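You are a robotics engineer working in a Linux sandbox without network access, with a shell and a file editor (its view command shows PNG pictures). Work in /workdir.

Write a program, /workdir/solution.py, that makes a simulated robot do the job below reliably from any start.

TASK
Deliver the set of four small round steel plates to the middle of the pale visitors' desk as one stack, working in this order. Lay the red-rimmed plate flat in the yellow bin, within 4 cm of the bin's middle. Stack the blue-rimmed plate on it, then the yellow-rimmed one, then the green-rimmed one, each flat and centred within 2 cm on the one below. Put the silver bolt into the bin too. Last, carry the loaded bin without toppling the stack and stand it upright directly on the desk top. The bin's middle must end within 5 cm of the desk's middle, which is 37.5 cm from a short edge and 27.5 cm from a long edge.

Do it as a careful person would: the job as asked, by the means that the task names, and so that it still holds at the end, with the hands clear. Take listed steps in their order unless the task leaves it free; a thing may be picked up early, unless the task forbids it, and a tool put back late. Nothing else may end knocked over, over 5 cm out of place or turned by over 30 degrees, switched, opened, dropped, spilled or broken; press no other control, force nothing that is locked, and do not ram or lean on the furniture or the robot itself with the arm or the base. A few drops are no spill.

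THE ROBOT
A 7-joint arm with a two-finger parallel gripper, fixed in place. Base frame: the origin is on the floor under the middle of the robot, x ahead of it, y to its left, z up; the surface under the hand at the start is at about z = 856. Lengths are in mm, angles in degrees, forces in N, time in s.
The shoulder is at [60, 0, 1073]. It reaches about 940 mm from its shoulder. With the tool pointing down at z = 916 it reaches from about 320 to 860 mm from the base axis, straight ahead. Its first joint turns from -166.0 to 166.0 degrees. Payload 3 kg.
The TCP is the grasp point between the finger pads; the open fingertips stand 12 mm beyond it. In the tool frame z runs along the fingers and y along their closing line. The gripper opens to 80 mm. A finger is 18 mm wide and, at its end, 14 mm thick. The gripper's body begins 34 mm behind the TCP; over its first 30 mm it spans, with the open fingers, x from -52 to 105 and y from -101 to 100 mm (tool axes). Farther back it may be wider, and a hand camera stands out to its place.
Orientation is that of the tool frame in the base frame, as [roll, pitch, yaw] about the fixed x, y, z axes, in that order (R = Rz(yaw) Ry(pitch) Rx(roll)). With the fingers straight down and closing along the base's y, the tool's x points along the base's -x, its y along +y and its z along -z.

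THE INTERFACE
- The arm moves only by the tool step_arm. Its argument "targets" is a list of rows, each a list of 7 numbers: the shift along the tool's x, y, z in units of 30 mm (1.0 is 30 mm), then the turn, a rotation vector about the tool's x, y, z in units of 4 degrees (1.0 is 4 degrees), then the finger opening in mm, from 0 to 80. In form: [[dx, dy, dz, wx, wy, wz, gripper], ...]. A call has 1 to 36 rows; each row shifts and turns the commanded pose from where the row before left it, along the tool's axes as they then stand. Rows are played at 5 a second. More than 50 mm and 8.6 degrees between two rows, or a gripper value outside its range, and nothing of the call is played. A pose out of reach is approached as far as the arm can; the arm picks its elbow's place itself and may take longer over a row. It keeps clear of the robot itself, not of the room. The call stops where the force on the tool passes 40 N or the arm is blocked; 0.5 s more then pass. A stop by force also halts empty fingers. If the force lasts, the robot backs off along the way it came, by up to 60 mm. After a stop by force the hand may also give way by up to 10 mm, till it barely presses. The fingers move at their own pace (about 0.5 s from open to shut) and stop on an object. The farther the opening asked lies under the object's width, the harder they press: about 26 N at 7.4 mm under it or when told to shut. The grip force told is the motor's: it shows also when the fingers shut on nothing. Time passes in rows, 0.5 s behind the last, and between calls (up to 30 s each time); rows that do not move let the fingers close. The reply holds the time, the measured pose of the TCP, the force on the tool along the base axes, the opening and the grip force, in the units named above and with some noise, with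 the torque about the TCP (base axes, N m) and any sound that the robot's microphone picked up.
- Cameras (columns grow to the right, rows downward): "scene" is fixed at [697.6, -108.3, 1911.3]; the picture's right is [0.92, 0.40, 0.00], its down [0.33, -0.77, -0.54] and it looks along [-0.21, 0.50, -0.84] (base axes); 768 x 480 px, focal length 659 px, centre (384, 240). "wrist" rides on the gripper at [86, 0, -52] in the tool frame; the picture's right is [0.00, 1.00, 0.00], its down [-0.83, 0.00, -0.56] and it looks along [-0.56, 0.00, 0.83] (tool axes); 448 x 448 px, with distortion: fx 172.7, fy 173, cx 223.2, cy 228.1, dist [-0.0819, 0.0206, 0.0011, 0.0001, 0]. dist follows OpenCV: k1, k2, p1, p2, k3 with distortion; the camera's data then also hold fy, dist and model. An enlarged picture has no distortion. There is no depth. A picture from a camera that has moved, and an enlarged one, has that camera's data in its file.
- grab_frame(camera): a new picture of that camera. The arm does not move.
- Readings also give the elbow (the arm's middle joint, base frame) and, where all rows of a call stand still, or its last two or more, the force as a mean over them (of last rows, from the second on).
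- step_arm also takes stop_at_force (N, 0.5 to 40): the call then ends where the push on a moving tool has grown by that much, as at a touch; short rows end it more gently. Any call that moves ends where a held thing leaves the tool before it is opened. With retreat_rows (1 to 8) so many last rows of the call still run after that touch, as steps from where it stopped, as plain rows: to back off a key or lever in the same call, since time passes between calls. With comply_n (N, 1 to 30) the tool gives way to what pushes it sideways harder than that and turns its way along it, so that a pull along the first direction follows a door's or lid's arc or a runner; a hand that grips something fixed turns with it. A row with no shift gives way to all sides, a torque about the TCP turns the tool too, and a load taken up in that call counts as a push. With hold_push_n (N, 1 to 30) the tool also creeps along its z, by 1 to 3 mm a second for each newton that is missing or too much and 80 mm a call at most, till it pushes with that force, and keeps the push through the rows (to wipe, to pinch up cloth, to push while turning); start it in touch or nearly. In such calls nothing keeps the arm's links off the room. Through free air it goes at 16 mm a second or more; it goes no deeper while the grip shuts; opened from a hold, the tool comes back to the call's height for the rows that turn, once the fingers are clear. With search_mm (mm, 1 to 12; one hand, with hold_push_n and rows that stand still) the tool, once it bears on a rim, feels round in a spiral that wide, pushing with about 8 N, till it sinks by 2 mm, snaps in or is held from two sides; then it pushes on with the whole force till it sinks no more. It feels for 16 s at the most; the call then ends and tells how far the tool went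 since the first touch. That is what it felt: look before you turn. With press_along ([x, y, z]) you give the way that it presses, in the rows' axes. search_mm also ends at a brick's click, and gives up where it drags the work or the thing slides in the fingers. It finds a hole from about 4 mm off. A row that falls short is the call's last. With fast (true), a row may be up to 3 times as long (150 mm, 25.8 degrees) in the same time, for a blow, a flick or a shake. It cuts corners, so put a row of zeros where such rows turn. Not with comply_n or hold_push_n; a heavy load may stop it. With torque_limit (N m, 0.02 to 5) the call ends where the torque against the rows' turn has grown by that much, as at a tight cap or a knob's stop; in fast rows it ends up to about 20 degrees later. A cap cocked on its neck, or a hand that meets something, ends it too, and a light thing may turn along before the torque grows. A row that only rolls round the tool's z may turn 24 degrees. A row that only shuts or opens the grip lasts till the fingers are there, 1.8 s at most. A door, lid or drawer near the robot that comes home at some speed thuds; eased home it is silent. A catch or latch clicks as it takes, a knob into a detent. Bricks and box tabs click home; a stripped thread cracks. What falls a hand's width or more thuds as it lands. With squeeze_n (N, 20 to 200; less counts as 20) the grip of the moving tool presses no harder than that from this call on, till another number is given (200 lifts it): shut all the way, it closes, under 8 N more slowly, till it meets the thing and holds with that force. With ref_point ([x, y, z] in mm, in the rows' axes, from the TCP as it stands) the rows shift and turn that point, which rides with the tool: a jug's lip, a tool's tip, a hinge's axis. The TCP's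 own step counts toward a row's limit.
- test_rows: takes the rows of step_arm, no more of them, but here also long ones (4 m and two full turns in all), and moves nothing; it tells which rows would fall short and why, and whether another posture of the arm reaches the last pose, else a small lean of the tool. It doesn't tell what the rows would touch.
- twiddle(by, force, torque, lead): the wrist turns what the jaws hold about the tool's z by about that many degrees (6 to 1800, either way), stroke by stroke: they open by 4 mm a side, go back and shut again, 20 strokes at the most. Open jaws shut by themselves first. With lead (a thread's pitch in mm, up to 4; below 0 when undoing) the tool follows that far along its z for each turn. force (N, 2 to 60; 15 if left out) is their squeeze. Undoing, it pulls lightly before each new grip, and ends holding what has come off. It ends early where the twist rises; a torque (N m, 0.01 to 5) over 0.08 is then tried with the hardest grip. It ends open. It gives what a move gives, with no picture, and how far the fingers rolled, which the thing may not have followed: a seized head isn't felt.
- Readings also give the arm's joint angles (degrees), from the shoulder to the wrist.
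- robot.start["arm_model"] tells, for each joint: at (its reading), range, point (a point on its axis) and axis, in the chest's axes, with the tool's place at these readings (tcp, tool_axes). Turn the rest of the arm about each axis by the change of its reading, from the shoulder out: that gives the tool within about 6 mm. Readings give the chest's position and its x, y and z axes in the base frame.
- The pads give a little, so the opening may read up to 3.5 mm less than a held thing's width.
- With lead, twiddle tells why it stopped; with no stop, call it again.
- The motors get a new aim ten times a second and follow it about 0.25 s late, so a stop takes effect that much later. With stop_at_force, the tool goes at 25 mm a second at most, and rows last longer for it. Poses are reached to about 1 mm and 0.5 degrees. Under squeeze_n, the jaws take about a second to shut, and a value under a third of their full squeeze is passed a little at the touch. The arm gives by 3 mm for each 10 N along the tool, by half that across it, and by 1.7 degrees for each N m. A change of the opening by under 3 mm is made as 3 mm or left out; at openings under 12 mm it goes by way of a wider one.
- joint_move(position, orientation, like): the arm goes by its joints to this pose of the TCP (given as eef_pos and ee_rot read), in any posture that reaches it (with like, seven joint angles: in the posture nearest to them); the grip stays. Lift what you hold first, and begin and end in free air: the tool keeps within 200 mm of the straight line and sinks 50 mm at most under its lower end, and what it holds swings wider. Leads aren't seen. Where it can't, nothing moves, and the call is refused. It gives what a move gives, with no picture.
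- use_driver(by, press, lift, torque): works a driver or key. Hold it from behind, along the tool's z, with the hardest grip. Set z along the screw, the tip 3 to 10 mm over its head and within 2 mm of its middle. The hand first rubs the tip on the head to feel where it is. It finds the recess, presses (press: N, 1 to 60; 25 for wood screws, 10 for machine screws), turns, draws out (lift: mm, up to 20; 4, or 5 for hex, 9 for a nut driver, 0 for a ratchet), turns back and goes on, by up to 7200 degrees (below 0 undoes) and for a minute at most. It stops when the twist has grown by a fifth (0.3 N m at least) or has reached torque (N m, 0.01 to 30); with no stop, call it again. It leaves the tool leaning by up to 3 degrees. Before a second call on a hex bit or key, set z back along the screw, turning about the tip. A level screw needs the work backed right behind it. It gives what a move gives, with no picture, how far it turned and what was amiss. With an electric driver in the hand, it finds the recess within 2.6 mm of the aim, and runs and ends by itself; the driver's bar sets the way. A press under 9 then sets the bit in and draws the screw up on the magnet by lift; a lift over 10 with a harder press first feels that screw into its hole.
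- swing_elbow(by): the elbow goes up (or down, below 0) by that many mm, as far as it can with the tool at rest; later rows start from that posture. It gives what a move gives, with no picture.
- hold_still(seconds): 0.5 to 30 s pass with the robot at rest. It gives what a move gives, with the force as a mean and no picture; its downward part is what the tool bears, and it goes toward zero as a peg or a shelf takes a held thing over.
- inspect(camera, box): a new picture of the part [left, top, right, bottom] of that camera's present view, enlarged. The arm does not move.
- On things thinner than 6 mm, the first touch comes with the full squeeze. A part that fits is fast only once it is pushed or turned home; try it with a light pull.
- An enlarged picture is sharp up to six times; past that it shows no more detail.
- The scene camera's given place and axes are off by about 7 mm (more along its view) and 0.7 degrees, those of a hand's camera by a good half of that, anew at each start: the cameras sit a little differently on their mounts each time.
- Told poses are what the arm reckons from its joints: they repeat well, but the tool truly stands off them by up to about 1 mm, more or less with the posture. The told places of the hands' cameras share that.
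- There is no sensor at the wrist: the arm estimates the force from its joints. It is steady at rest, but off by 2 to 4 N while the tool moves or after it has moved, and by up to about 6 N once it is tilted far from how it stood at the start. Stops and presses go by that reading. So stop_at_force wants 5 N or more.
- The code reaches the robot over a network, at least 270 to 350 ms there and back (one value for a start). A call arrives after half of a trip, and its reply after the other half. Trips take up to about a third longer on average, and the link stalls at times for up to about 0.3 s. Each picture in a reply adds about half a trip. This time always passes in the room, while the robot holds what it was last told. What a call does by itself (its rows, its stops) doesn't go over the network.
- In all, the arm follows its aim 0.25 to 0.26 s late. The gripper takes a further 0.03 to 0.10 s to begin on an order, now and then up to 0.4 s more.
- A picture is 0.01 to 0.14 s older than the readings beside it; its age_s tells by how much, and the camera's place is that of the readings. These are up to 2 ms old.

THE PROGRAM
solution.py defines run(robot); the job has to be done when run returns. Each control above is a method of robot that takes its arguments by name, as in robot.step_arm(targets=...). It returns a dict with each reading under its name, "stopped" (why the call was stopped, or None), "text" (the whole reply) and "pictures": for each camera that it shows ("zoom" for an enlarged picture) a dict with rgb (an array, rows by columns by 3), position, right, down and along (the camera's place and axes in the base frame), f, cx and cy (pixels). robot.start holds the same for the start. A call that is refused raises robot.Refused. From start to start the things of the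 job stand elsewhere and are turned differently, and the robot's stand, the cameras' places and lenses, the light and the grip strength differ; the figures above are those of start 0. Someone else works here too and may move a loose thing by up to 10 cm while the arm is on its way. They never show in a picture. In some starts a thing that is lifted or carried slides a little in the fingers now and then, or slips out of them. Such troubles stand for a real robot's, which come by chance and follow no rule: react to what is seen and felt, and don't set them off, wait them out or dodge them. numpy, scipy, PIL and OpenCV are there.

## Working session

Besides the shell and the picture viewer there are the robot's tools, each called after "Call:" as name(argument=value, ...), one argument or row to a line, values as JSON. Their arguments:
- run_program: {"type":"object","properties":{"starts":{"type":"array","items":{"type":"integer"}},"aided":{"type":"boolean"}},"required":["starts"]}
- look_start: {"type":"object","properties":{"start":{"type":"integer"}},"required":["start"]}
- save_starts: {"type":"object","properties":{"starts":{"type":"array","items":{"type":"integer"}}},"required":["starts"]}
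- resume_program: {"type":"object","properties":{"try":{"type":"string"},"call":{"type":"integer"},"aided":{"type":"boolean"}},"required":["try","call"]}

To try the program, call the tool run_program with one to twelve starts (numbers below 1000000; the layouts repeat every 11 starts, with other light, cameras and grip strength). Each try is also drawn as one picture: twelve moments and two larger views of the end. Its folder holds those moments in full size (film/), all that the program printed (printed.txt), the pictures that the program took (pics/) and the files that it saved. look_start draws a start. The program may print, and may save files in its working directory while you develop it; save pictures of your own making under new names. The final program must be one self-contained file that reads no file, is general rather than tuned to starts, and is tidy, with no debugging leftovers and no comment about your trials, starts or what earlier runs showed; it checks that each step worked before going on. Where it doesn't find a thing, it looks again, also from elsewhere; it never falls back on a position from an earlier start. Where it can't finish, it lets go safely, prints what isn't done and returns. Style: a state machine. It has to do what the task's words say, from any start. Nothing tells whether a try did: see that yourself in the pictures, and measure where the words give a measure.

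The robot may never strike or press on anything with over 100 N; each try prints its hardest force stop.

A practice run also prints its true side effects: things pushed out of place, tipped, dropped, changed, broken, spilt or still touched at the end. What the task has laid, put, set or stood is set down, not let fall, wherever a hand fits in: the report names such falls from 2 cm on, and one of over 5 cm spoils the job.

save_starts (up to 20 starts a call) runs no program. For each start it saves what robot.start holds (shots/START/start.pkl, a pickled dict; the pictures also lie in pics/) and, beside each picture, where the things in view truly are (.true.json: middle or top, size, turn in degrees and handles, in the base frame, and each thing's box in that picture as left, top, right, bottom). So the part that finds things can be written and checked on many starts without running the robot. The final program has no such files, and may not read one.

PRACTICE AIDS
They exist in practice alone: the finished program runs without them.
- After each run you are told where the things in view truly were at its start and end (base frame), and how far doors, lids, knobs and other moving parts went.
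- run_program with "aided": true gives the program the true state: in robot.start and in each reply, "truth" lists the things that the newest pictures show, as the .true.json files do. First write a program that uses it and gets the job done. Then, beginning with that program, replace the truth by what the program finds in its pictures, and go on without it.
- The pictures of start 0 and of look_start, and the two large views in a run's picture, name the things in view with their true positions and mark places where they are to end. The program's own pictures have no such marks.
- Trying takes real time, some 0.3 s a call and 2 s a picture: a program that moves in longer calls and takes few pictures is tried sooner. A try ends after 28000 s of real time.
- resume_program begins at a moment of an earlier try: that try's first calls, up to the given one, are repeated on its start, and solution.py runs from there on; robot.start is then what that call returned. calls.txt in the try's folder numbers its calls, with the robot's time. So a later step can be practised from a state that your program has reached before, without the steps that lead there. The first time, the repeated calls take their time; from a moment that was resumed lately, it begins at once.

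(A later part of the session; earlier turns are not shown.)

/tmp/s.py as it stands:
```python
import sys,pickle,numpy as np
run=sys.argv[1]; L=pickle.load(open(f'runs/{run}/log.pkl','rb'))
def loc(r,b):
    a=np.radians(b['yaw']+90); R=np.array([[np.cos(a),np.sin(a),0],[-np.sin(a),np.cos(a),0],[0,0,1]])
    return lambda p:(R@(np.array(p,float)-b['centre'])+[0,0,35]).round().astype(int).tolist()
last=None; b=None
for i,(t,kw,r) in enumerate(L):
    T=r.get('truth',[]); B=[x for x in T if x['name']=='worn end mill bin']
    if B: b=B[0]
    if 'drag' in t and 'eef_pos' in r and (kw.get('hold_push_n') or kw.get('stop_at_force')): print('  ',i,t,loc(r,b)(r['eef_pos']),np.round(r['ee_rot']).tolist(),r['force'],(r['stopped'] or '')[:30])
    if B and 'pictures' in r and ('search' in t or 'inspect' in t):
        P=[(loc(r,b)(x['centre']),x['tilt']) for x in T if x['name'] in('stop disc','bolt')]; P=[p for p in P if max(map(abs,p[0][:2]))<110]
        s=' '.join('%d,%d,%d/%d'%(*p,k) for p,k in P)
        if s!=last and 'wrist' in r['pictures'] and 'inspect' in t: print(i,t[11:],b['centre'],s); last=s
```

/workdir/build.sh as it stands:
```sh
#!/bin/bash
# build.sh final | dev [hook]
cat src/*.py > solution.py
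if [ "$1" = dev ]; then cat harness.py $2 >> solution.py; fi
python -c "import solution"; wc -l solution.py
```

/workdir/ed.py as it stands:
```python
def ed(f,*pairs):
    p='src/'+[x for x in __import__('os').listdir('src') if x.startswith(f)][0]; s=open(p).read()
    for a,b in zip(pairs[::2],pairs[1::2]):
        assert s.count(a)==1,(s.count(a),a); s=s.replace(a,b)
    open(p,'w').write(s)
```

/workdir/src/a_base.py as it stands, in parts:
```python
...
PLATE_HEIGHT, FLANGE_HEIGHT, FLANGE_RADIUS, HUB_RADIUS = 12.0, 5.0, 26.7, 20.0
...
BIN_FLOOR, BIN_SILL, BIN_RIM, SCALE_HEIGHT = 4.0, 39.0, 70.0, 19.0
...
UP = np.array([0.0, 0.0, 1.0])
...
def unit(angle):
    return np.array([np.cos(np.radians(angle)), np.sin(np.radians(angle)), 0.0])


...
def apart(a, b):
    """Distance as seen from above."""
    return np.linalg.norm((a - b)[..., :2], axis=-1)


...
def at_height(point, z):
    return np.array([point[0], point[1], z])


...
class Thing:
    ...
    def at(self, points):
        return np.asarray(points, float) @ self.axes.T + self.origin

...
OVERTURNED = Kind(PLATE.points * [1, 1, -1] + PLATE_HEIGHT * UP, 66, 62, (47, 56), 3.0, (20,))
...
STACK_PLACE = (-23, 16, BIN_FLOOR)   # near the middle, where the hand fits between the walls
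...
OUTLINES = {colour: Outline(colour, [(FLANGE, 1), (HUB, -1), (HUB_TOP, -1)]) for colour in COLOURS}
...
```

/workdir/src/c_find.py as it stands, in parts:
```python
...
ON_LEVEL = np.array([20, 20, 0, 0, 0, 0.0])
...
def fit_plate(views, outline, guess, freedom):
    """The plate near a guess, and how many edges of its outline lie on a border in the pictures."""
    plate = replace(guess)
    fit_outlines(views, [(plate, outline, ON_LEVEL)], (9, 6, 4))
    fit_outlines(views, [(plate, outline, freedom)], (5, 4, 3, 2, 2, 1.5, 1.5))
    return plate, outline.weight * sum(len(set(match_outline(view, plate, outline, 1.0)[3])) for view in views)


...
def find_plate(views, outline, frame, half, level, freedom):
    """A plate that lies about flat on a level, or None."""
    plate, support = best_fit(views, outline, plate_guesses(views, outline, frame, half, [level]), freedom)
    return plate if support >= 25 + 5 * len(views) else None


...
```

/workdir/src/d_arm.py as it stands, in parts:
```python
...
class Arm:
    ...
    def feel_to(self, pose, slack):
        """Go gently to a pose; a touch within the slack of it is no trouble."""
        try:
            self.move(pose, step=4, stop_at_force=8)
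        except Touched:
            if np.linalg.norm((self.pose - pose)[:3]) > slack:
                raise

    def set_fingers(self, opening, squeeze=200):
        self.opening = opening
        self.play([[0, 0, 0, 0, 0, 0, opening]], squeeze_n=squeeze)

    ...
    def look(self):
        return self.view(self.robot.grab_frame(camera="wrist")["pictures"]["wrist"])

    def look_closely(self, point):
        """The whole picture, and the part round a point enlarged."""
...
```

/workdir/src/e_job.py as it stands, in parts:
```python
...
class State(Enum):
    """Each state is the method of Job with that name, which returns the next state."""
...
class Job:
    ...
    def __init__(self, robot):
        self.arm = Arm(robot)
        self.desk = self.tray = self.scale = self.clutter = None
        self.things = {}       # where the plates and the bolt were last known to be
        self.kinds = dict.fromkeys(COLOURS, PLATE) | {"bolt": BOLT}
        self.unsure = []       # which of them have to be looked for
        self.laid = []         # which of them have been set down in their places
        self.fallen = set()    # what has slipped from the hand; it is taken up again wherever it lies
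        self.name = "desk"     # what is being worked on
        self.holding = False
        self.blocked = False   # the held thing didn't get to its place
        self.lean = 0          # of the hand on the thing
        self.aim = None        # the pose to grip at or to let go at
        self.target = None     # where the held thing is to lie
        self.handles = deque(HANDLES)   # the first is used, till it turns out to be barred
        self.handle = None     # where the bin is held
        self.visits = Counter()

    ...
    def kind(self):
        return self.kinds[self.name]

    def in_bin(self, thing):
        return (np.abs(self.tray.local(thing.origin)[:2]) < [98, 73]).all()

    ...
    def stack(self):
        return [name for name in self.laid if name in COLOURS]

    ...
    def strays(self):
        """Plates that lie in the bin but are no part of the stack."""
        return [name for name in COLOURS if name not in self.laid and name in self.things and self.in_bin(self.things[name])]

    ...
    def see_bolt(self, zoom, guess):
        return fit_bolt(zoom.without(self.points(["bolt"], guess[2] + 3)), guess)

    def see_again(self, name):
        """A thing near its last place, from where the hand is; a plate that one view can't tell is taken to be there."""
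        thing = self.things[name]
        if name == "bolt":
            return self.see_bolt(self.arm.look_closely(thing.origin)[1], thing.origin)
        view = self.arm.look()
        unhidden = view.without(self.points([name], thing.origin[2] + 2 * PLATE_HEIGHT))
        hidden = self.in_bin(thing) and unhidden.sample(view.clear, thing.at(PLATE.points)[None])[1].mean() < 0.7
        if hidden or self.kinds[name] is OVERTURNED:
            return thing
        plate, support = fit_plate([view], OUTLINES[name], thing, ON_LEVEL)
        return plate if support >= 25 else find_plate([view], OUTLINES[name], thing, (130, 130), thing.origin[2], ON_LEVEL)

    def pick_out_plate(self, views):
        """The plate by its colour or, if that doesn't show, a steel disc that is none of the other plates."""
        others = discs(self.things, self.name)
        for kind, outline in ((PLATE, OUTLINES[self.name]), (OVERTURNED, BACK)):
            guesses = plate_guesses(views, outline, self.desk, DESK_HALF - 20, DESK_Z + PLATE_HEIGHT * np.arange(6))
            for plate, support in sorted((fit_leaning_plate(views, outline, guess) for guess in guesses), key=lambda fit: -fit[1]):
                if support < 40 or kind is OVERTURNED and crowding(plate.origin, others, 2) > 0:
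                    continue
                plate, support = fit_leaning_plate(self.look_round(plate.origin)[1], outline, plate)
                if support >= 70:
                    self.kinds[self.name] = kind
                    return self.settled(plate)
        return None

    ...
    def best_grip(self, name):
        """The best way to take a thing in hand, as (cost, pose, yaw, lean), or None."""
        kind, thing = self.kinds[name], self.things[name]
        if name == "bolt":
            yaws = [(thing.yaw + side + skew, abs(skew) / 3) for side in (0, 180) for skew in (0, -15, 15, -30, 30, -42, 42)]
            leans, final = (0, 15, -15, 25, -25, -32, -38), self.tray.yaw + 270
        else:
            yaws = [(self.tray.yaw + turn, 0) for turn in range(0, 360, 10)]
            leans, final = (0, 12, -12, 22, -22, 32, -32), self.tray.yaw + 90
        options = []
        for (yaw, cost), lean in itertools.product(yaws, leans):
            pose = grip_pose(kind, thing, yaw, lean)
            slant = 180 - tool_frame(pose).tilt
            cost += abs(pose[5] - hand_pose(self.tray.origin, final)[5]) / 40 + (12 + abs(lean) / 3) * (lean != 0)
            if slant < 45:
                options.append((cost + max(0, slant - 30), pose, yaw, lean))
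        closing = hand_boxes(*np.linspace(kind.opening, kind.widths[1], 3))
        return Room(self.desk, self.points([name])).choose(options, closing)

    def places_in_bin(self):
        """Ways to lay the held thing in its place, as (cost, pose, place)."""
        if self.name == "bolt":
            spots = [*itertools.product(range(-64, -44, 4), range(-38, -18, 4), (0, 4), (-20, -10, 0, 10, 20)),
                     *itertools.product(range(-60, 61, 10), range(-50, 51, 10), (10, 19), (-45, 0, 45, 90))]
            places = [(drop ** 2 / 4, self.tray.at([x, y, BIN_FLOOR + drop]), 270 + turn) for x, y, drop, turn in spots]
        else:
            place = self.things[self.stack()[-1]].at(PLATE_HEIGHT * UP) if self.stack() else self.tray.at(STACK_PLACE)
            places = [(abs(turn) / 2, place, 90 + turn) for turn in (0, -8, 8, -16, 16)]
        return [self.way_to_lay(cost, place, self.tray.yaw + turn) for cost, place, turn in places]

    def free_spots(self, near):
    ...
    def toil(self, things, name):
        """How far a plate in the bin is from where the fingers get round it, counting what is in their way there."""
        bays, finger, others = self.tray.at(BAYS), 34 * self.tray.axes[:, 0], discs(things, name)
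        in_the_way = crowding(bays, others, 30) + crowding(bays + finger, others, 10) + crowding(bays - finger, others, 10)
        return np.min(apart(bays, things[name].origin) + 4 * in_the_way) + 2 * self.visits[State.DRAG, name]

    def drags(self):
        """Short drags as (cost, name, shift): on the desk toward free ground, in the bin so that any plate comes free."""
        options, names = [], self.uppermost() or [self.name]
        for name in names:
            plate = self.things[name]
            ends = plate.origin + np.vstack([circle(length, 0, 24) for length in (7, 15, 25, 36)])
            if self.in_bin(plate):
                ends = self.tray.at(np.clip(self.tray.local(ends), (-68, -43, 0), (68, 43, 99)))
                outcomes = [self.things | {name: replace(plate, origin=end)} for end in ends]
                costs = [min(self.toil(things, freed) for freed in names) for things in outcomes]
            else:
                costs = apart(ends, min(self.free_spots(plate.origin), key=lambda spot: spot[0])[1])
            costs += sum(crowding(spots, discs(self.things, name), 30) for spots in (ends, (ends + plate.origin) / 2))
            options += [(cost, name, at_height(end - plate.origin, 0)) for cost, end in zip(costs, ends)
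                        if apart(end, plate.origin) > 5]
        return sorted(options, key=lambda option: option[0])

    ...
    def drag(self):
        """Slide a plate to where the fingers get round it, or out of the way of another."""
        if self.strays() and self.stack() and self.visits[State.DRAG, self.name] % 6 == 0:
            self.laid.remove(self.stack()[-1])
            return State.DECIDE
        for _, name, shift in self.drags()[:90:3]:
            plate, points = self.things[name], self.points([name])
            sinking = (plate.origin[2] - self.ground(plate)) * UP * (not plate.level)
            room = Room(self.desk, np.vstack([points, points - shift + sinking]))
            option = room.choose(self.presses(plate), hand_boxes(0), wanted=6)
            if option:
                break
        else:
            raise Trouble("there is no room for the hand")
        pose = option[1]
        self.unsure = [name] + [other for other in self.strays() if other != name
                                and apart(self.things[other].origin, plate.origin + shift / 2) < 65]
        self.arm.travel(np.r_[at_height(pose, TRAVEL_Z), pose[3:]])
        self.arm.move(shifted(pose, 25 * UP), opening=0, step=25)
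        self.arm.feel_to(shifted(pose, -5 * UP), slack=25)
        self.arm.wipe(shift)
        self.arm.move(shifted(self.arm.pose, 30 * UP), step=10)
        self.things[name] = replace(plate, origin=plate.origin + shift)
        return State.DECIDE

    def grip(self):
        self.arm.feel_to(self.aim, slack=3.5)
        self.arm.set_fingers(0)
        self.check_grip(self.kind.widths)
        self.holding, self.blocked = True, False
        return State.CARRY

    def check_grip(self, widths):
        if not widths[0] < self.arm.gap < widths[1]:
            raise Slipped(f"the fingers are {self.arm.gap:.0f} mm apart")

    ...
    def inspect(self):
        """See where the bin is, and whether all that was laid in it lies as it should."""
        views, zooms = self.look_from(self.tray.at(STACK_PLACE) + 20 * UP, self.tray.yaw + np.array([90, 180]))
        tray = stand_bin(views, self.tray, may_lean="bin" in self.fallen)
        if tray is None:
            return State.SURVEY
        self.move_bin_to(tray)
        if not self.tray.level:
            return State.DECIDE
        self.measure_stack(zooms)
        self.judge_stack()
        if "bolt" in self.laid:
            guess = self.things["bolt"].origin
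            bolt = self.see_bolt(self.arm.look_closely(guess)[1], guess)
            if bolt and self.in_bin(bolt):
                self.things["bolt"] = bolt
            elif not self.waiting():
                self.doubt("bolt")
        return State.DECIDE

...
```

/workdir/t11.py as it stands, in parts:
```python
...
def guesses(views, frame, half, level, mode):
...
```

Call:
run_program(
  starts=[27,29,32,33,38,40],
  aided=true,
)

```text
start 27: the program ran to its end; ended at 2110 s after 1216 calls; force stops 0; side effects: none; picture: runs/033_start27/film.png
truly, at the start (base frame, mm): stop disc middle [404.0, 520.0, 862.0], turned -50.0 degrees; mill bin top [669.0, 269.0, 879.0], turned -45.0 degrees; stop disc middle [427.0, 339.0, 862.0], turned -24.0 degrees; stop disc middle [470.0, 196.0, 862.0], turned 34.0 degrees; stop disc middle [447.0, 30.0, 862.0], turned 128.0 degrees; bolt middle [561.0, 545.0, 865.0], turned -177.0 degrees; worn end mill bin middle [669.0, 269.0, 910.0], turned -45.0 degrees; visitor counter top [501.0, 413.0, 856.0], turned -64.0 degrees; potted plant middle [243.0, 531.0, 933.0], turned -45.0 degrees; bowl of dried flowers middle [286.0, 669.0, 911.0], turned -45.0 degrees
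truly, at the end (base frame, mm): stop disc middle [469.0, 421.0, 866.0], turned -68.0 degrees; mill bin top [507.0, 415.0, 860.0], turned -45.0 degrees; stop disc middle [484.0, 181.0, 862.0], turned -59.0 degrees; stop disc middle [406.0, 226.0, 862.0], turned 52.0 degrees; stop disc middle [471.0, 92.0, 862.0], turned 127.0 degrees; bolt middle [442.0, 407.0, 869.0], turned 132.0 degrees; worn end mill bin middle [507.0, 415.0, 891.0], turned -45.0 degrees; visitor counter top [501.0, 413.0, 856.0], turned -64.0 degrees; potted plant middle [243.0, 531.0, 933.0], turned -45.0 degrees; bench scale middle [656.0, 256.0, 865.0], turned -45.0 degrees; bench scale tare button middle [634.0, 156.0, 875.0], slid to -0.0 (shut 0.0, open 2.0); leaflet box middle [540.0, 674.0, 886.0], turned -64.0 degrees; bowl of dried flowers middle [286.0, 669.0, 911.0], turned -45.0 degrees
truly, parts that move: bench scale tare button slides from 0 (shut) to 2 (open) mm: 0.2 at the start, -0 to 2 on the way, -0 at the end
carry (blue): stopped in row 10: slip
bin@90 -> s-30,123,0/13 s-29,126,12/13 s-28,133,23/13 s-28,138,34/13 b-62,135,0/13 w-7,100,31/13
grip (red): stopped in row 4: touch
grip (red): stopped in row 4: touch
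Not done: the red-rimmed plate isn't stacked; the blue-rimmed plate isn't stacked; the yellow-rimmed plate isn't stacked; the green-rimmed plate isn't stacked
2107 s _red ?blu _blu _yel _gre _bol surveybin _gre _yel _blu ?red ?red ?red ?red ?red ?red ?red ?red ?red ?red ?red ?red ?red ?red ?red ?red ?red ?red ?red ?red ?red ?red ?red ?red ?red ?red ?red ?red ?red give_upred

start 29: the program ran to its end; ended at 3482 s after 1885 calls; force stops 0; side effects: none; picture: runs/033_start29/film.png
truly, at the start (base frame, mm): stop disc middle [411.0, 418.0, 862.0], turned 141.0 degrees; mill bin top [659.0, 284.0, 879.0], turned -45.0 degrees; stop disc middle [501.0, 534.0, 862.0], turned 56.0 degrees; stop disc middle [414.0, 266.0, 862.0], turned 27.0 degrees; stop disc middle [484.0, 181.0, 862.0], turned -127.0 degrees; bolt middle [484.0, 403.0, 865.0], turned -141.0 degrees; worn end mill bin middle [659.0, 285.0, 910.0], turned -45.0 degrees; visitor counter top [501.0, 484.0, 856.0], turned -64.0 degrees; bench scale tare button middle [624.0, 172.0, 875.0], slid to 0.2 (shut 0.0, open 2.0)
truly, at the end (base frame, mm): stop disc middle [514.0, 459.0, 866.0], turned 155.0 degrees; mill bin top [498.0, 489.0, 860.0], turned -45.0 degrees; stop disc middle [403.0, 296.0, 862.0], turned 112.0 degrees; stop disc middle [348.0, 408.0, 862.0], turned 41.0 degrees; stop disc middle [445.0, 497.0, 866.0], turned -146.0 degrees; bolt middle [426.0, 474.0, 867.0], turned 141.0 degrees; worn end mill bin middle [498.0, 489.0, 891.0], turned -45.0 degrees; visitor counter top [501.0, 484.0, 856.0], turned -64.0 degrees; potted plant middle [233.0, 547.0, 933.0], turned -45.0 degrees; bowl of dried flowers middle [276.0, 684.0, 911.0], turned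 -45.0 degrees; bench scale middle [646.0, 272.0, 865.0], turned -45.0 degrees; leaflet box middle [540.0, 745.0, 886.0], turned -64.0 degrees; bench scale tare button middle [624.0, 172.0, 875.0], slid to -0.0 (shut 0.0, open 2.0)
truly, parts that move: bench scale tare button slides from 0 (shut) to 2 (open) mm: 0.2 at the start, -0 to 2 on the way, -0 at the end
bin@90 -> s-11,116,3/12 s-12,121,14/12 s-13,150,12/60 s-12,158,23/60 b-45,134,1/12 w12,105,30/12
approach (blue): it isn't where it was
approach (blue): it isn't where it was
grip (green): stopped in row 4: touch
grip (green): the fingers are 0 mm apart
grip (green): stopped in row 4: touch
grip (green): the fingers are 0 mm apart
approach (green): it isn't where it was
Not done: the red-rimmed plate isn't stacked; the blue-rimmed plate isn't stacked; the yellow-rimmed plate isn't stacked; the green-rimmed plate isn't stacked
3479 s _red _blu _yel _gre _bol surveybin ?gre ~yel ?gre ?yel ?blu ?blu ?blu ?blu ?blu ?blu ?blu ?blu ?blu ?blu ?blu ?blu ?blu ?blu ?blu ?blu ?blu ?blu ?blu ?blu _blu ~yel ?gre ?yel ~yel ?gre ?yel _yel ~gre ?gre ~gre ?gre ?gre ?gre ~red ?red ?gre ~red ?gre ?gre ?gre ?gre ?gre ?gre ?gre ?gre ?gre ?gre ?gre ?gre ?gre ?gre ~red ?gre ~red ?gre ?gre ?gre ?gre give_upgre

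start 32: the program ran to its end; ended at 1750 s after 1026 calls; force stops 0; side effects: none; picture: runs/033_start32/film.png
truly, at the start (base frame, mm): stop disc middle [356.0, 632.0, 862.0], turned 59.0 degrees; mill bin top [672.0, 337.0, 879.0], turned -45.0 degrees; stop disc middle [479.0, 391.0, 862.0], turned -97.0 degrees; stop disc middle [407.0, 175.0, 862.0], turned 128.0 degrees; stop disc middle [509.0, 198.0, 862.0], turned -51.0 degrees; bolt middle [417.0, 525.0, 865.0], turned 79.0 degrees; worn end mill bin middle [672.0, 337.0, 910.0], turned -45.0 degrees; visitor counter top [501.0, 484.0, 856.0], turned -64.0 degrees
truly, at the end (base frame, mm): stop disc middle [417.0, 665.0, 862.0], turned -66.0 degrees; mill bin top [499.0, 484.0, 860.0], turned -45.0 degrees; stop disc middle [405.0, 296.0, 862.0], turned -90.0 degrees; stop disc middle [483.0, 251.0, 862.0], turned 158.0 degrees; stop disc middle [472.0, 163.0, 862.0], turned -23.0 degrees; bolt middle [410.0, 452.0, 869.0], turned 137.0 degrees; worn end mill bin middle [499.0, 484.0, 891.0], turned -45.0 degrees; visitor counter top [501.0, 484.0, 856.0], turned -64.0 degrees; bowl of dried flowers middle [289.0, 737.0, 911.0], turned -45.0 degrees; potted plant middle [245.0, 600.0, 933.0], turned -45.0 degrees; leaflet box middle [540.0, 745.0, 886.0], turned -64.0 degrees
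truly, parts that move: bench scale tare button slides from 0 (shut) to 2 (open) mm: 0.2 at the start, -0 to 2 on the way, -0 at the end
bin@70 -> s-26,101,5/15 s-26,116,14/22 s-24,133,20/22 s-23,138,31/22 b-61,124,1/15 w-5,92,33/15
grip (yellow): the fingers are 0 mm apart
grip (yellow): stopped in row 4: touch
grip (yellow): the fingers are 0 mm apart
Not done: the red-rimmed plate isn't stacked; the blue-rimmed plate isn't stacked; the yellow-rimmed plate isn't stacked; the green-rimmed plate isn't stacked
1750 s _red _blu _yel _gre _bol surveybin ?gre _gre ?yel ~yel ?yel ?blu _blu ~yel ?yel ~yel ?yel ?yel ?yel ?yel ?yel ?yel ?yel ~yel ?red ~yel ?yel _yel ~red ?red _red _red _red _red _red _red _red _red _red _red _red _red _red _red _red _red _red _red _red _red _red _red _red _red _red _red _red give_upred

start 33: the program ran to its end; ended at 1716 s after 1003 calls; force stops 0; side effects: none; picture: runs/033_start33/film.png
truly, at the start (base frame, mm): stop disc middle [349.0, 530.0, 862.0], turned -151.0 degrees; mill bin top [709.0, 371.0, 879.0], turned -45.0 degrees; stop disc middle [515.0, 582.0, 862.0], turned -4.0 degrees; stop disc middle [413.0, 246.0, 862.0], turned -5.0 degrees; stop disc middle [496.0, 282.0, 862.0], turned 147.0 degrees; bolt middle [431.0, 438.0, 865.0], turned 142.0 degrees; worn end mill bin middle [709.0, 371.0, 910.0], turned -45.0 degrees; visitor counter top [537.0, 519.0, 856.0], turned -64.0 degrees; potted plant middle [282.0, 633.0, 933.0], turned -45.0 degrees
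truly, at the end (base frame, mm): stop disc middle [573.0, 230.0, 862.0], turned 68.0 degrees; mill bin top [538.0, 525.0, 860.0], turned -45.0 degrees; stop disc middle [517.0, 286.0, 862.0], turned 3.0 degrees; stop disc middle [440.0, 331.0, 862.0], turned 33.0 degrees; stop disc middle [495.0, 206.0, 862.0], turned 148.0 degrees; bolt middle [453.0, 489.0, 869.0], turned 140.0 degrees; worn end mill bin middle [538.0, 525.0, 891.0], turned -45.0 degrees; visitor counter top [537.0, 519.0, 856.0], turned -64.0 degrees; bench scale tare button middle [674.0, 258.0, 875.0], slid to -0.0 (shut 0.0, open 2.0); bench scale middle [696.0, 358.0, 865.0], turned -45.0 degrees
truly, parts that move: bench scale tare button slides from 0 (shut) to 2 (open) mm: 0.2 at the start, -0 to 2 on the way, -0 at the end
carry (blue): stopped in row 9: slip
carry (green): stopped in row 6: slip
approach (bolt): it isn't where it was
bin@70 -> s-27,105,4/14 s-27,131,8/38 s-28,138,18/38 s-29,142,30/38 b-60,129,1/14 w-3,95,32/14
carry (green): stopped in row 19: slip
grip (yellow): the fingers are 0 mm apart
carry (red): stopped in row 2: slip
Not done: the red-rimmed plate isn't stacked; the blue-rimmed plate isn't stacked; the yellow-rimmed plate isn't stacked; the green-rimmed plate isn't stacked
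1716 s _red ?blu _blu _yel ?gre _gre ?bol _bol surveybin ?gre ?gre ?yel ~yel ?yel ?blu ~blu ?blu ?yel ~blu ?blu ~blu ?yel _yel ~blu ?blu ?red _blu ~red ?red _red _red _red _red ?red _red _red _red _red _red _red _red _red _red _red _red _red _red _red _red _red _red _red _red _red _red _red give_upred

start 38: the program ran to its end; ended at 1994 s after 1180 calls; force stops 0; side effects: none; picture: runs/033_start38/film.png
truly, at the start (base frame, mm): stop disc middle [404.0, 520.0, 862.0], turned -50.0 degrees; mill bin top [669.0, 269.0, 879.0], turned -45.0 degrees; stop disc middle [427.0, 340.0, 862.0], turned -24.0 degrees; stop disc middle [470.0, 196.0, 862.0], turned 34.0 degrees; stop disc middle [447.0, 30.0, 862.0], turned 128.0 degrees; bolt middle [561.0, 545.0, 865.0], turned -177.0 degrees; worn end mill bin middle [669.0, 269.0, 910.0], turned -45.0 degrees; visitor counter top [501.0, 413.0, 856.0], turned -64.0 degrees
truly, at the end (base frame, mm): stop disc middle [464.0, 424.0, 866.0], turned -62.0 degrees; mill bin top [504.0, 416.0, 860.0], turned -46.0 degrees; stop disc middle [400.0, 585.0, 862.0], turned 20.0 degrees; stop disc middle [405.0, 227.0, 862.0], turned 46.0 degrees; stop disc middle [471.0, 92.0, 862.0], turned 121.0 degrees; bolt middle [438.0, 407.0, 869.0], turned 132.0 degrees; worn end mill bin middle [504.0, 416.0, 891.0], turned -46.0 degrees; visitor counter top [501.0, 413.0, 856.0], turned -64.0 degrees; potted plant middle [242.0, 531.0, 933.0], turned -45.0 degrees; bench scale middle [656.0, 256.0, 865.0], turned -45.0 degrees; leaflet box middle [540.0, 674.0, 886.0], turned -64.0 degrees; bench scale tare button middle [634.0, 157.0, 875.0], slid to -0.0 (shut 0.0, open 2.0); bowl of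 dried flowers middle [285.0, 669.0, 911.0], turned -45.0 degrees
truly, parts that move: bench scale tare button slides from 0 (shut) to 2 (open) mm: 0.2 at the start, -0 to 2 on the way, -0 at the end
bin@80 -> s-31,116,1/15 s-30,124,11/15 s-30,131,21/15 s-31,136,33/15 b-64,124,1/15 w-9,91,33/15
grip (red): stopped in row 4: touch
grip (red): stopped in row 4: touch
Not done: the red-rimmed plate isn't stacked; the blue-rimmed plate isn't stacked; the yellow-rimmed plate isn't stacked; the green-rimmed plate isn't stacked
1992 s _red _blu _yel _gre _bol surveybin _gre _yel _blu ?red ?red ?red ?red ?red ?red ?red ?red ?red ?red ?red ?red ?red ?red ?red ?red ?red ?red ?red ?red ?red ?red ?red ?red ?red ?red ?red ?red ?red give_upred

start 40: the program ran to its end; ended at 2181 s after 1123 calls; force stops 0; side effects: none; picture: runs/033_start40/film.png
truly, at the start (base frame, mm): stop disc middle [411.0, 418.0, 862.0], turned 141.0 degrees; mill bin top [659.0, 284.0, 879.0], turned -45.0 degrees; stop disc middle [501.0, 534.0, 862.0], turned 56.0 degrees; stop disc middle [414.0, 266.0, 862.0], turned 27.0 degrees; stop disc middle [484.0, 181.0, 862.0], turned -127.0 degrees; bolt middle [484.0, 403.0, 865.0], turned -141.0 degrees; worn end mill bin middle [659.0, 285.0, 910.0], turned -45.0 degrees; visitor counter top [501.0, 484.0, 856.0], turned -64.0 degrees; bench scale tare button middle [624.0, 172.0, 875.0], slid to 0.2 (shut 0.0, open 2.0); bench scale middle [646.0, 272.0, 865.0], turned -45.0 degrees
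truly, at the end (base frame, mm): stop disc middle [489.0, 473.0, 866.0], turned 134.0 degrees; mill bin top [512.0, 498.0, 860.0], turned -45.0 degrees; stop disc middle [475.0, 503.0, 873.0], turned 50.0 degrees; stop disc middle [580.0, 527.0, 866.0], turned 23.0 degrees; stop disc middle [427.0, 252.0, 862.0], turned -177.0 degrees; bolt middle [440.0, 483.0, 869.0], turned 132.0 degrees; worn end mill bin middle [512.0, 498.0, 891.0], turned -45.0 degrees; visitor counter top [501.0, 484.0, 856.0], turned -64.0 degrees; leaflet box middle [540.0, 745.0, 886.0], turned -64.0 degrees; bench scale middle [646.0, 272.0, 865.0], turned -45.0 degrees; potted plant middle [233.0, 547.0, 933.0], turned -45.0 degrees; bowl of dried flowers middle [276.0, 684.0, 911.0], turned -45.0 degrees; bench scale tare button middle [624.0, 172.0, 875.0], slid to -0.0 (shut 0.0, open 2.0)
truly, parts that move: bench scale tare button slides from 0 (shut) to 2 (open) mm: 0.2 at the start, -0 to 2 on the way, -0 at the end
bin@80 -> s-12,104,4/14 s-11,130,8/38 s-9,140,16/38 s-8,141,29/38 b-48,129,1/14 w12,94,32/14
grip (yellow): the fingers are 0 mm apart
Not done: the red-rimmed plate isn't stacked; the blue-rimmed plate isn't stacked; the yellow-rimmed plate isn't stacked; the green-rimmed plate isn't stacked
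2180 s _red _blu _yel _gre _bol surveybin ?gre _gre ?yel ~blu ?yel ?blu ~blu ?yel ?blu ~blu ?yel ~blu ?yel ~blu ?yel ~blu ~blu ?yel ~blu ?yel ~blu ?yel ~blu ?yel ~blu ?yel ~blu ?yel ~blu ?yel ~blu ?yel ~blu ?yel ~blu ?yel ~blu ?yel ~blu ?yel ~blu ?yel ~blu ?yel ~blu ?yel ~blu ?yel ~blu ?yel ~blu ?yel ~blu ?yel ~blu ?yel ~blu ?yel ~blu give_upblu
```

```bash
cd /workdir && grep -n "carry red\|set_down red\|grip red" runs/033_start32/notes.txt | sed -n 4,14p | cut -c1-120; grep -n "fit_bolt" runs/033_start32/notes.txt | tail -22 | cut -c1-70 | awk '{$1="";print}' | uniq -c; for r in 32 40 29; do python /tmp/s.py 033_start$r | grep -v "^  " | cut -d']' -f2 | uniq | head -14; echo; done
```

```text
414:1294.0 call 708 grip red pose [483, 474, 894, 180, 0, 295] gap 53.8
415:1297.5 call 710 carry red pose [481, 474, 879, 180, 0, 295] gap 39.1
416:1301.4 call 711 set_down red pose [407, 689, 886, 180, 0, 340] gap 39.1
419:1312.1 call 720 grip red pose [407, 689, 890, 180, 0, 345] gap 54.0
420:1316.3 call 722 carry red pose [406, 689, 874, 180, 0, 345] gap 38.7
421:1317.9 call 723 set_down red pose [417, 666, 886, 180, 0, 344] gap 38.7
424:1333.5 call 732 grip red pose [418, 666, 888, 180, 0, 195] gap 53.6
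425:1337.7 call 734 carry red pose [419, 666, 876, 180, 0, 195] gap 38.9
426:1339.2 call 735 set_down red pose [418, 666, 885, 180, 0, 195] gap 38.9
429:1350.5 call 744 grip red pose [418, 666, 889, 180, 0, 195] gap 53.8
430:1354.5 call 746 carry red pose [418, 666, 876, 180, 0, 195] gap 39.1
      1  fit_bolt ([416.7, 526.5, 856.0], 81, 0.0)
      1  fit_bolt ([417.0, 526.3, 856.0], 81, 0.0)
      1  fit_bolt ([655.6, 274.5, 879.0], 135, 0.0)
     16  fit_bolt None
 
 -22,16,10/0
 -22,16,10/0 -21,17,22/0
 -22,16,10/0 -21,17,22/0 -21,18,34/0
 -22,16,10/0 -21,17,22/0 -21,18,34/0 -21,18,46/0
 -22,16,10/0 -21,17,22/0 -21,18,34/0 -21,18,46/0 -56,-32,13/0
 -22,9,7/15 -21,24,16/22 -19,42,22/22 -18,47,33/22 -57,33,3/15
 -24,10,10/0 -22,28,23/32 -19,47,25/33 -18,49,38/33 -56,40,13/0
 -25,5,10/0 -19,25,22/28 -2,46,22/28 -57,41,13/0
 -24,3,10/0 -8,21,20/23 28,45,17/18 -56,40,13/0
 -26,1,10/0 8,40,10/0 -56,40,13/0
 -35,-7,10/0 -24,44,10/0 -57,40,13/0
 -35,-8,10/0 -38,44,10/0 -72,41,13/0
 -35,-8,10/0 -57,44,10/0 -86,40,13/0

 
 -24,14,10/0
 -24,14,10/0 -23,13,22/0
 -23,15,10/0 -23,14,22/0 -23,14,34/0
 -23,15,10/0 -23,14,22/0 -23,14,34/0 -23,16,46/0
 -23,15,10/0 -23,14,22/0 -23,14,34/0 -23,16,46/0 -59,-28,13/0
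 -23,9,7/14 -23,35,11/38 -21,45,19/38 -20,47,32/38 -60,35,4/14
 -23,13,10/0 -23,40,19/24 -21,47,29/24 -18,46,43/24 -61,41,13/0
 -34,-1,10/0 -26,29,18/19 -4,47,21/28 -61,41,13/0
 -35,-2,10/0 -23,29,18/18 32,45,10/0 -62,40,13/0
 -34,-1,10/0 -23,29,18/18 43,35,10/0 -62,40,13/0
 -34,-1,10/0 -23,29,18/18 49,32,10/0 -62,40,13/0
 -34,-1,10/0 -23,29,18/18 54,29,10/0 -62,40,13/0
 -34,-1,10/0 -23,29,18/18 62,26,10/0 -61,41,13/0

 
 -24,16,10/0
 -24,16,10/0 -25,16,22/0
 -23,16,10/0 -24,17,22/0 -24,18,34/0
 -23,16,10/0 -24,17,22/0 -24,18,34/0 -26,18,46/0
 -23,16,10/0 -24,17,22/0 -24,18,34/0 -26,18,46/0 -57,-30,13/0
 -23,11,8/12 -24,16,19/12 -25,45,17/60 -24,52,28/60 -57,29,6/12
 -24,16,10/0 -23,7,22/0 -27,41,24/37 -22,51,32/37 -58,35,13/0
 -24,8,10/0 -26,-12,22/0 -15,24,23/32 -6,46,22/33 -58,35,13/0
 -25,5,10/0 -6,20,20/24 32,43,17/17 -58,35,13/0
 -25,5,10/0 -5,20,20/23 41,40,10/0 -58,35,13/0
 -25,5,10/0 15,43,10/0 -58,35,13/0
 -37,-7,10/0 -20,41,10/0 -62,35,13/0
 -37,-8,10/0 -13,42,10/0 -64,36,13/0
```

```bash
cd /workdir && python - <<'E'
from ed import ed
s=open('src/e_job.py').read()
i,j=s.index('    def see_again(self, name):'),s.index('    def pick_out_plate(')
ed('e', s[i:j], '''    def see_again(self, name):
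        """A thing near its last place, from where the hand is; a plate that one view can't tell is taken to be there."""
        thing = self.things[name]
        if name == "bolt":
            return self.see_bolt(self.arm.look_closely(thing.origin)[1], thing.origin)
        if self.in_bin(thing) or self.kinds[name] is OVERTURNED:
            return thing
        views = [self.arm.look()]
        plate, support = fit_plate(views, OUTLINES[name], thing, ON_LEVEL)
        return plate if support >= 25 else find_plate(views, OUTLINES[name], thing, (130, 130), thing.origin[2], ON_LEVEL)

''',
'''        else:
            place = self.things[self.stack()[-1]].at(PLATE_HEIGHT * UP) if self.stack() else self.tray.at(STACK_PLACE)
            places = [(abs(turn) / 2, place, 90 + turn) for turn in (0, -8, 8, -16, 16)]
''','''        else:
            spots = [(shift, self.tray.at(STACK_PLACE - shift * unit(90))) for shift in range(0, 41, 8)]
            if self.stack():
                spots = [(0, self.things[self.stack()[-1]].at(PLATE_HEIGHT * UP))]
            places = [(cost + abs(turn) / 2, spot, 90 + turn) for cost, spot in spots for turn in (0, -8, 8, -16, 16)]
''',
''' + 4 * in_the_way) + 2 * self.visits[State.DRAG, name]''',''' + 4 * in_the_way)''',
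'''            options += [(cost, name, at_height(end - plate.origin, 0)) for cost, end in zip(costs, ends)
                        if apart(end, plate.origin) > 5]
''','''            options += [(cost + 8 * self.dragged[name], name, at_height(end - plate.origin, 0))
                        for cost, end in zip(costs, ends) if apart(end, plate.origin) > 5]
''',
'''        if self.strays() and self.stack() and self.visits[State.DRAG, self.name] % 6 == 0:
            self.laid.remove(self.stack()[-1])
''','''        if self.strays() and self.stack() and self.dragged.total() >= 5:
            self.laid.remove(self.stack()[-1])
            self.dragged.clear()
''',
'''        pose = option[1]
        self.unsure = [name]''','''        pose = option[1]
        self.dragged[name] += 1
        self.missed.discard(name)
        self.unsure = [name]''',
'''        self.arm.feel_to(self.aim, slack=3.5)
        self.arm.set_fingers(0)
        self.check_grip(self.kind.widths)
        self.holding, self.blocked = True, False
''','''        if self.name in self.strays():
            self.missed.add(self.name)
        self.arm.feel_to(self.aim, slack=3.5)
        self.arm.set_fingers(0)
        self.check_grip(self.kind.widths)
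        self.holding, self.blocked = True, False
        self.missed.clear()
        self.dragged.clear()
''',
'''        kind, thing = self.kinds[name], self.things[name]
        if name == "bolt":
            yaws''','''        kind, thing = self.kinds[name], self.things[name]
        if name in self.missed:
            return None
        if name == "bolt":
            yaws''',
'''        self.name = "desk" ''','''        self.missed = set()    # plates in the bin that the fingers failed to take as they lie
        self.dragged = Counter()   # since the last good grip
        self.name = "desk" ''',
'''            guess = self.things["bolt"].origin
            bolt = self.see_bolt(self.arm.look_closely(guess)[1], guess)
            if bolt and self.in_bin(bolt):
''','''            guesses = [self.things["bolt"].origin, *self.tray.at([(-45, y, BIN_FLOOR) for y in (-20, 20)])]
            zooms.insert(0, self.arm.look_closely(guesses[0])[1])
            bolt = next(filter(None, itertools.starmap(self.see_bolt, itertools.product(zooms, guesses))), None)
            if bolt and self.in_bin(bolt):
''')
E
./build.sh dev hook_drop.py
```

```text
1519 solution.py
```

Call:
run_program(
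  starts=[27,29,32,33,38,40],
  aided=true,
)

```text
start 27: the program ran to its end; ended at 1253 s after 662 calls; force stops 0; side effects: none; picture: runs/034_start27/film.png
truly, at the start (base frame, mm): stop disc middle [404.0, 520.0, 862.0], turned -50.0 degrees; mill bin top [669.0, 269.0, 879.0], turned -45.0 degrees; stop disc middle [427.0, 339.0, 862.0], turned -24.0 degrees; stop disc middle [470.0, 196.0, 862.0], turned 34.0 degrees; stop disc middle [447.0, 30.0, 862.0], turned 128.0 degrees; bolt middle [561.0, 545.0, 865.0], turned -177.0 degrees; worn end mill bin middle [669.0, 269.0, 910.0], turned -45.0 degrees; visitor counter top [501.0, 413.0, 856.0], turned -64.0 degrees; potted plant middle [243.0, 531.0, 933.0], turned -45.0 degrees; bowl of dried flowers middle [286.0, 669.0, 911.0], turned -45.0 degrees
truly, at the end (base frame, mm): stop disc middle [480.0, 413.0, 866.0], turned -69.0 degrees; mill bin top [504.0, 419.0, 860.0], turned -45.0 degrees; stop disc middle [474.0, 449.0, 873.0], turned -8.0 degrees; stop disc middle [475.0, 454.0, 884.0], turned 21.0 degrees; stop disc middle [471.0, 92.0, 862.0], turned 112.0 degrees; bolt middle [436.0, 407.0, 869.0], turned 134.0 degrees; worn end mill bin middle [504.0, 419.0, 891.0], turned -45.0 degrees; visitor counter top [501.0, 413.0, 856.0], turned -64.0 degrees; bench scale tare button middle [634.0, 156.0, 875.0], slid to -0.0 (shut 0.0, open 2.0); bench scale middle [656.0, 256.0, 865.0], turned -45.0 degrees
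truly, parts that move: bench scale tare button slides from 0 (shut) to 2 (open) mm: 0.2 at the start, -0 to 2 on the way, -0 at the end
carry (blue): stopped in row 9: slip
bin@80 -> s-25,105,4/14 s-25,132,7/38 s-25,139,17/38 s-25,144,28/38 b-59,130,1/14 w-4,96,32/14
grip (yellow): the fingers are 0 mm apart
Not done: the blue-rimmed plate isn't stacked; the yellow-rimmed plate isn't stacked; the green-rimmed plate isn't stacked
1252 s _red ?blu _blu _yel _gre _bol surveybin ?gre _gre ?yel ~yel ?yel ?blu give_upblu

start 29: the program ran to its end; ended at 1499 s after 873 calls; force stops 0; side effects: none; picture: runs/034_start29/film.png
truly, at the start (base frame, mm): stop disc middle [411.0, 418.0, 862.0], turned 141.0 degrees; mill bin top [659.0, 284.0, 879.0], turned -45.0 degrees; stop disc middle [501.0, 534.0, 862.0], turned 56.0 degrees; stop disc middle [414.0, 266.0, 862.0], turned 27.0 degrees; stop disc middle [484.0, 181.0, 862.0], turned -127.0 degrees; bolt middle [484.0, 403.0, 865.0], turned -141.0 degrees; worn end mill bin middle [659.0, 285.0, 910.0], turned -45.0 degrees; visitor counter top [501.0, 484.0, 856.0], turned -64.0 degrees; bench scale tare button middle [624.0, 172.0, 875.0], slid to 0.2 (shut 0.0, open 2.0)
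truly, at the end (base frame, mm): stop disc middle [481.0, 306.0, 862.0], turned 155.0 degrees; mill bin top [503.0, 497.0, 860.0], turned -47.0 degrees; stop disc middle [370.0, 363.0, 862.0], turned 65.0 degrees; stop disc middle [468.0, 161.0, 862.0], turned 16.0 degrees; stop disc middle [424.0, 251.0, 862.0], turned -159.0 degrees; bolt middle [480.0, 440.0, 869.0], turned 129.0 degrees; worn end mill bin middle [503.0, 497.0, 891.0], turned -47.0 degrees; visitor counter top [501.0, 484.0, 856.0], turned -64.0 degrees; bench scale middle [646.0, 272.0, 865.0], turned -45.0 degrees; bench scale tare button middle [624.0, 172.0, 875.0], slid to -0.0 (shut 0.0, open 2.0); potted plant middle [233.0, 547.0, 933.0], turned -45.0 degrees
truly, parts that move: bench scale tare button slides from 0 (shut) to 2 (open) mm: 0.2 at the start, -0 to 2 on the way, -0 at the end
bin@100 -> s-10,117,2/12 s-10,141,8/38 s-10,151,16/38 s-9,155,28/38 b-43,83,12/12 w14,105,30/12
grip (yellow): the fingers are 0 mm apart
grip (blue): the fingers are 0 mm apart
Not done: the red-rimmed plate isn't stacked; the blue-rimmed plate isn't stacked; the yellow-rimmed plate isn't stacked; the green-rimmed plate isn't stacked
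1499 s _red _blu _yel _gre _bol surveybin ?gre _gre ?yel ~yel ?yel ?blu _yel ?blu ~blu ?blu ~blu ?blu ~blu ?blu ~blu ?blu ~blu ?blu ~blu _red ~blu ?blu _blu _red _red _red _red _red _red _red _red _red _red _red _red _red _red _red _red _red _red _red _red _red _red _red _red _red _red _red _red give_upred

start 32: the program ran to its end; ended at 290 s after 166 calls; force stops 0; side effects: none; picture: runs/034_start32/film.png
truly, at the start (base frame, mm): stop disc middle [356.0, 632.0, 862.0], turned 59.0 degrees; mill bin top [672.0, 337.0, 879.0], turned -45.0 degrees; stop disc middle [479.0, 391.0, 862.0], turned -97.0 degrees; stop disc middle [407.0, 175.0, 862.0], turned 128.0 degrees; stop disc middle [509.0, 198.0, 862.0], turned -51.0 degrees; bolt middle [417.0, 525.0, 865.0], turned 79.0 degrees; worn end mill bin middle [672.0, 337.0, 910.0], turned -45.0 degrees; visitor counter top [501.0, 484.0, 856.0], turned -64.0 degrees
truly, at the end (base frame, mm): stop disc middle [477.0, 482.0, 866.0], turned 58.0 degrees; mill bin top [505.0, 487.0, 860.0], turned -45.0 degrees; stop disc middle [474.0, 486.0, 878.0], turned -99.0 degrees; stop disc middle [473.0, 487.0, 890.0], turned 126.0 degrees; stop disc middle [470.0, 490.0, 902.0], turned -104.0 degrees; bolt middle [465.0, 448.0, 869.0], turned 135.0 degrees; worn end mill bin middle [505.0, 487.0, 891.0], turned -45.0 degrees; visitor counter top [501.0, 484.0, 856.0], turned -64.0 degrees; potted plant middle [245.0, 600.0, 933.0], turned -45.0 degrees; bench scale middle [659.0, 324.0, 865.0], turned -45.0 degrees; leaflet box middle [540.0, 745.0, 886.0], turned -64.0 degrees; bench scale tare button middle [637.0, 224.0, 875.0], slid to -0.0 (shut 0.0, open 2.0); bowl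 of dried flowers middle [289.0, 737.0, 911.0], turned -45.0 degrees
truly, parts that move: bench scale tare button slides from 0 (shut) to 2 (open) mm: 0.2 at the start, -0 to 2 on the way, -0 at the end
bin@100 -> s-28,118,2/12 s-27,124,13/12 s-27,128,25/12 s-27,133,36/12 b-61,103,8/12 w-5,106,30/12
Done: the loaded bin stands at the desk's middle.
287 s _red _red _blu _yel _gre _bol surveybin

start 33: the program ran to its end; ended at 1371 s after 741 calls; force stops 0; side effects: none; picture: runs/034_start33/film.png
truly, at the start (base frame, mm): stop disc middle [349.0, 530.0, 862.0], turned -151.0 degrees; mill bin top [709.0, 371.0, 879.0], turned -45.0 degrees; stop disc middle [515.0, 582.0, 862.0], turned -4.0 degrees; stop disc middle [413.0, 246.0, 862.0], turned -5.0 degrees; stop disc middle [496.0, 282.0, 862.0], turned 147.0 degrees; bolt middle [431.0, 438.0, 865.0], turned 142.0 degrees; worn end mill bin middle [709.0, 371.0, 910.0], turned -45.0 degrees; visitor counter top [537.0, 519.0, 856.0], turned -64.0 degrees; potted plant middle [282.0, 633.0, 933.0], turned -45.0 degrees
truly, at the end (base frame, mm): stop disc middle [526.0, 519.0, 866.0], turned 21.0 degrees; mill bin top [540.0, 524.0, 860.0], turned -45.0 degrees; stop disc middle [438.0, 332.0, 862.0], turned 34.0 degrees; stop disc middle [505.0, 197.0, 862.0], turned -12.0 degrees; stop disc middle [473.0, 517.0, 866.0], turned 65.0 degrees; bolt middle [516.0, 468.0, 869.0], turned 135.0 degrees; worn end mill bin middle [540.0, 524.0, 891.0], turned -45.0 degrees; visitor counter top [537.0, 519.0, 856.0], turned -64.0 degrees; potted plant middle [282.0, 633.0, 933.0], turned -45.0 degrees; bench scale middle [696.0, 358.0, 865.0], turned -45.0 degrees;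 leaflet box middle [575.0, 780.0, 886.0], turned -64.0 degrees; bowl of dried flowers middle [325.0, 771.0, 911.0], turned -45.0 degrees; bench scale tare button middle [674.0, 258.0, 875.0], slid to -0.0 (shut 0.0, open 2.0)
truly, parts that move: bench scale tare button slides from 0 (shut) to 2 (open) mm: 0.2 at the start, -0 to 2 on the way, -0 at the end
carry (blue): stopped in row 8: slip
bin@100 -> s-28,120,2/12 s-29,123,14/12 s-29,127,25/12 s-30,134,36/12 b-61,80,13/12 w-4,108,30/12
carry_bin (bin): stopped in row 7: slip
Not done: the blue-rimmed plate isn't stacked; the yellow-rimmed plate isn't stacked; the green-rimmed plate isn't stacked
1371 s _red ?blu _blu _yel _gre _bol surveybin surveybin ?gre ~gre ?gre ~gre ?gre ~gre ?gre ~gre ?gre ~gre ?gre ~gre _yel ~gre ?gre ~gre ?gre ~gre ?gre ~gre ?gre ~gre ?gre ~gre _blu ~gre ?gre ~gre ?gre ~gre ?gre ~gre give_upgre

start 38: the program ran to its end; ended at 262 s after 155 calls; force stops 0; side effects: none; picture: runs/034_start38/film.png
truly, at the start (base frame, mm): stop disc middle [404.0, 520.0, 862.0], turned -50.0 degrees; mill bin top [669.0, 269.0, 879.0], turned -45.0 degrees; stop disc middle [427.0, 340.0, 862.0], turned -24.0 degrees; stop disc middle [470.0, 196.0, 862.0], turned 34.0 degrees; stop disc middle [447.0, 30.0, 862.0], turned 128.0 degrees; bolt middle [561.0, 545.0, 865.0], turned -177.0 degrees; worn end mill bin middle [669.0, 269.0, 910.0], turned -45.0 degrees; visitor counter top [501.0, 413.0, 856.0], turned -64.0 degrees
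truly, at the end (base frame, mm): stop disc middle [476.0, 412.0, 866.0], turned -68.0 degrees; mill bin top [504.0, 416.0, 860.0], turned -46.0 degrees; stop disc middle [478.0, 412.0, 878.0], turned -25.0 degrees; stop disc middle [478.0, 411.0, 890.0], turned 1.0 degrees; stop disc middle [470.0, 420.0, 902.0], turned 122.0 degrees; bolt middle [468.0, 374.0, 869.0], turned 135.0 degrees; worn end mill bin middle [504.0, 416.0, 891.0], turned -46.0 degrees; potted plant middle [242.0, 531.0, 933.0], turned -45.0 degrees; bench scale middle [656.0, 256.0, 865.0], turned -45.0 degrees; leaflet box middle [540.0, 674.0, 886.0], turned -64.0 degrees; bench scale tare button middle [634.0, 157.0, 875.0], slid to -0.0 (shut 0.0, open 2.0); bowl of dried flowers middle [285.0, 669.0, 911.0], turned -45.0 degrees
truly, parts that move: bench scale tare button slides from 0 (shut) to 2 (open) mm: 0.2 at the start, -0 to 2 on the way, -0 at the end
bin@100 -> s-32,117,2/11 s-32,121,14/11 s-32,126,25/11 s-32,132,36/11 b-64,88,11/11 w-10,108,30/11
Done: the loaded bin stands at the desk's middle.
260 s _red _blu _yel _gre _bol surveybin

start 40: the program ran to its end; ended at 997 s after 558 calls; force stops 0; side effects: none; picture: runs/034_start40/film.png
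truly, at the start (base frame, mm): stop disc middle [411.0, 418.0, 862.0], turned 141.0 degrees; mill bin top [659.0, 284.0, 879.0], turned -45.0 degrees; stop disc middle [501.0, 534.0, 862.0], turned 56.0 degrees; stop disc middle [414.0, 266.0, 862.0], turned 27.0 degrees; stop disc middle [484.0, 181.0, 862.0], turned -127.0 degrees; bolt middle [484.0, 403.0, 865.0], turned -141.0 degrees; worn end mill bin middle [659.0, 285.0, 910.0], turned -45.0 degrees; visitor counter top [501.0, 484.0, 856.0], turned -64.0 degrees; bench scale tare button middle [624.0, 172.0, 875.0], slid to 0.2 (shut 0.0, open 2.0); bench scale middle [646.0, 272.0, 865.0], turned -45.0 degrees
truly, at the end (base frame, mm): stop disc middle [473.0, 480.0, 866.0], turned 80.0 degrees; mill bin top [499.0, 484.0, 860.0], turned -44.0 degrees; stop disc middle [473.0, 481.0, 878.0], turned 56.0 degrees; stop disc middle [473.0, 482.0, 890.0], turned 23.0 degrees; stop disc middle [472.0, 484.0, 902.0], turned -158.0 degrees; bolt middle [421.0, 463.0, 869.0], turned 111.0 degrees; worn end mill bin middle [499.0, 484.0, 891.0], turned -44.0 degrees; visitor counter top [501.0, 484.0, 856.0], turned -64.0 degrees; potted plant middle [233.0, 547.0, 933.0], turned -45.0 degrees; bowl of dried flowers middle [276.0, 684.0, 911.0], turned -45.0 degrees; bench scale middle [646.0, 272.0, 865.0], turned -45.0 degrees; leaflet box middle [540.0, 745.0, 886.0], turned -64.0 degrees; bench scale tare button middle [624.0, 172.0, 875.0], slid to -0.0 (shut 0.0, open 2.0)
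truly, parts that move: bench scale tare button slides from 0 (shut) to 2 (open) mm: 0.2 at the start, -0 to 2 on the way, -0 at the end
bin@90 -> s-12,113,3/12 s-10,141,6/34 s-12,149,16/34 s-13,150,29/34 b-48,138,0/12 w11,103,31/12
grip (blue): the fingers are 0 mm apart
Done: the loaded bin stands at the desk's middle.
994 s _red _blu _yel _gre _bol surveybin ?gre _gre _yel ?blu ~blu ?blu ~blu ?blu ~blu ?blu ~blu ?blu ~red ?red ?blu _red ~blu ?blu _blu _red _blu _yel _gre
```

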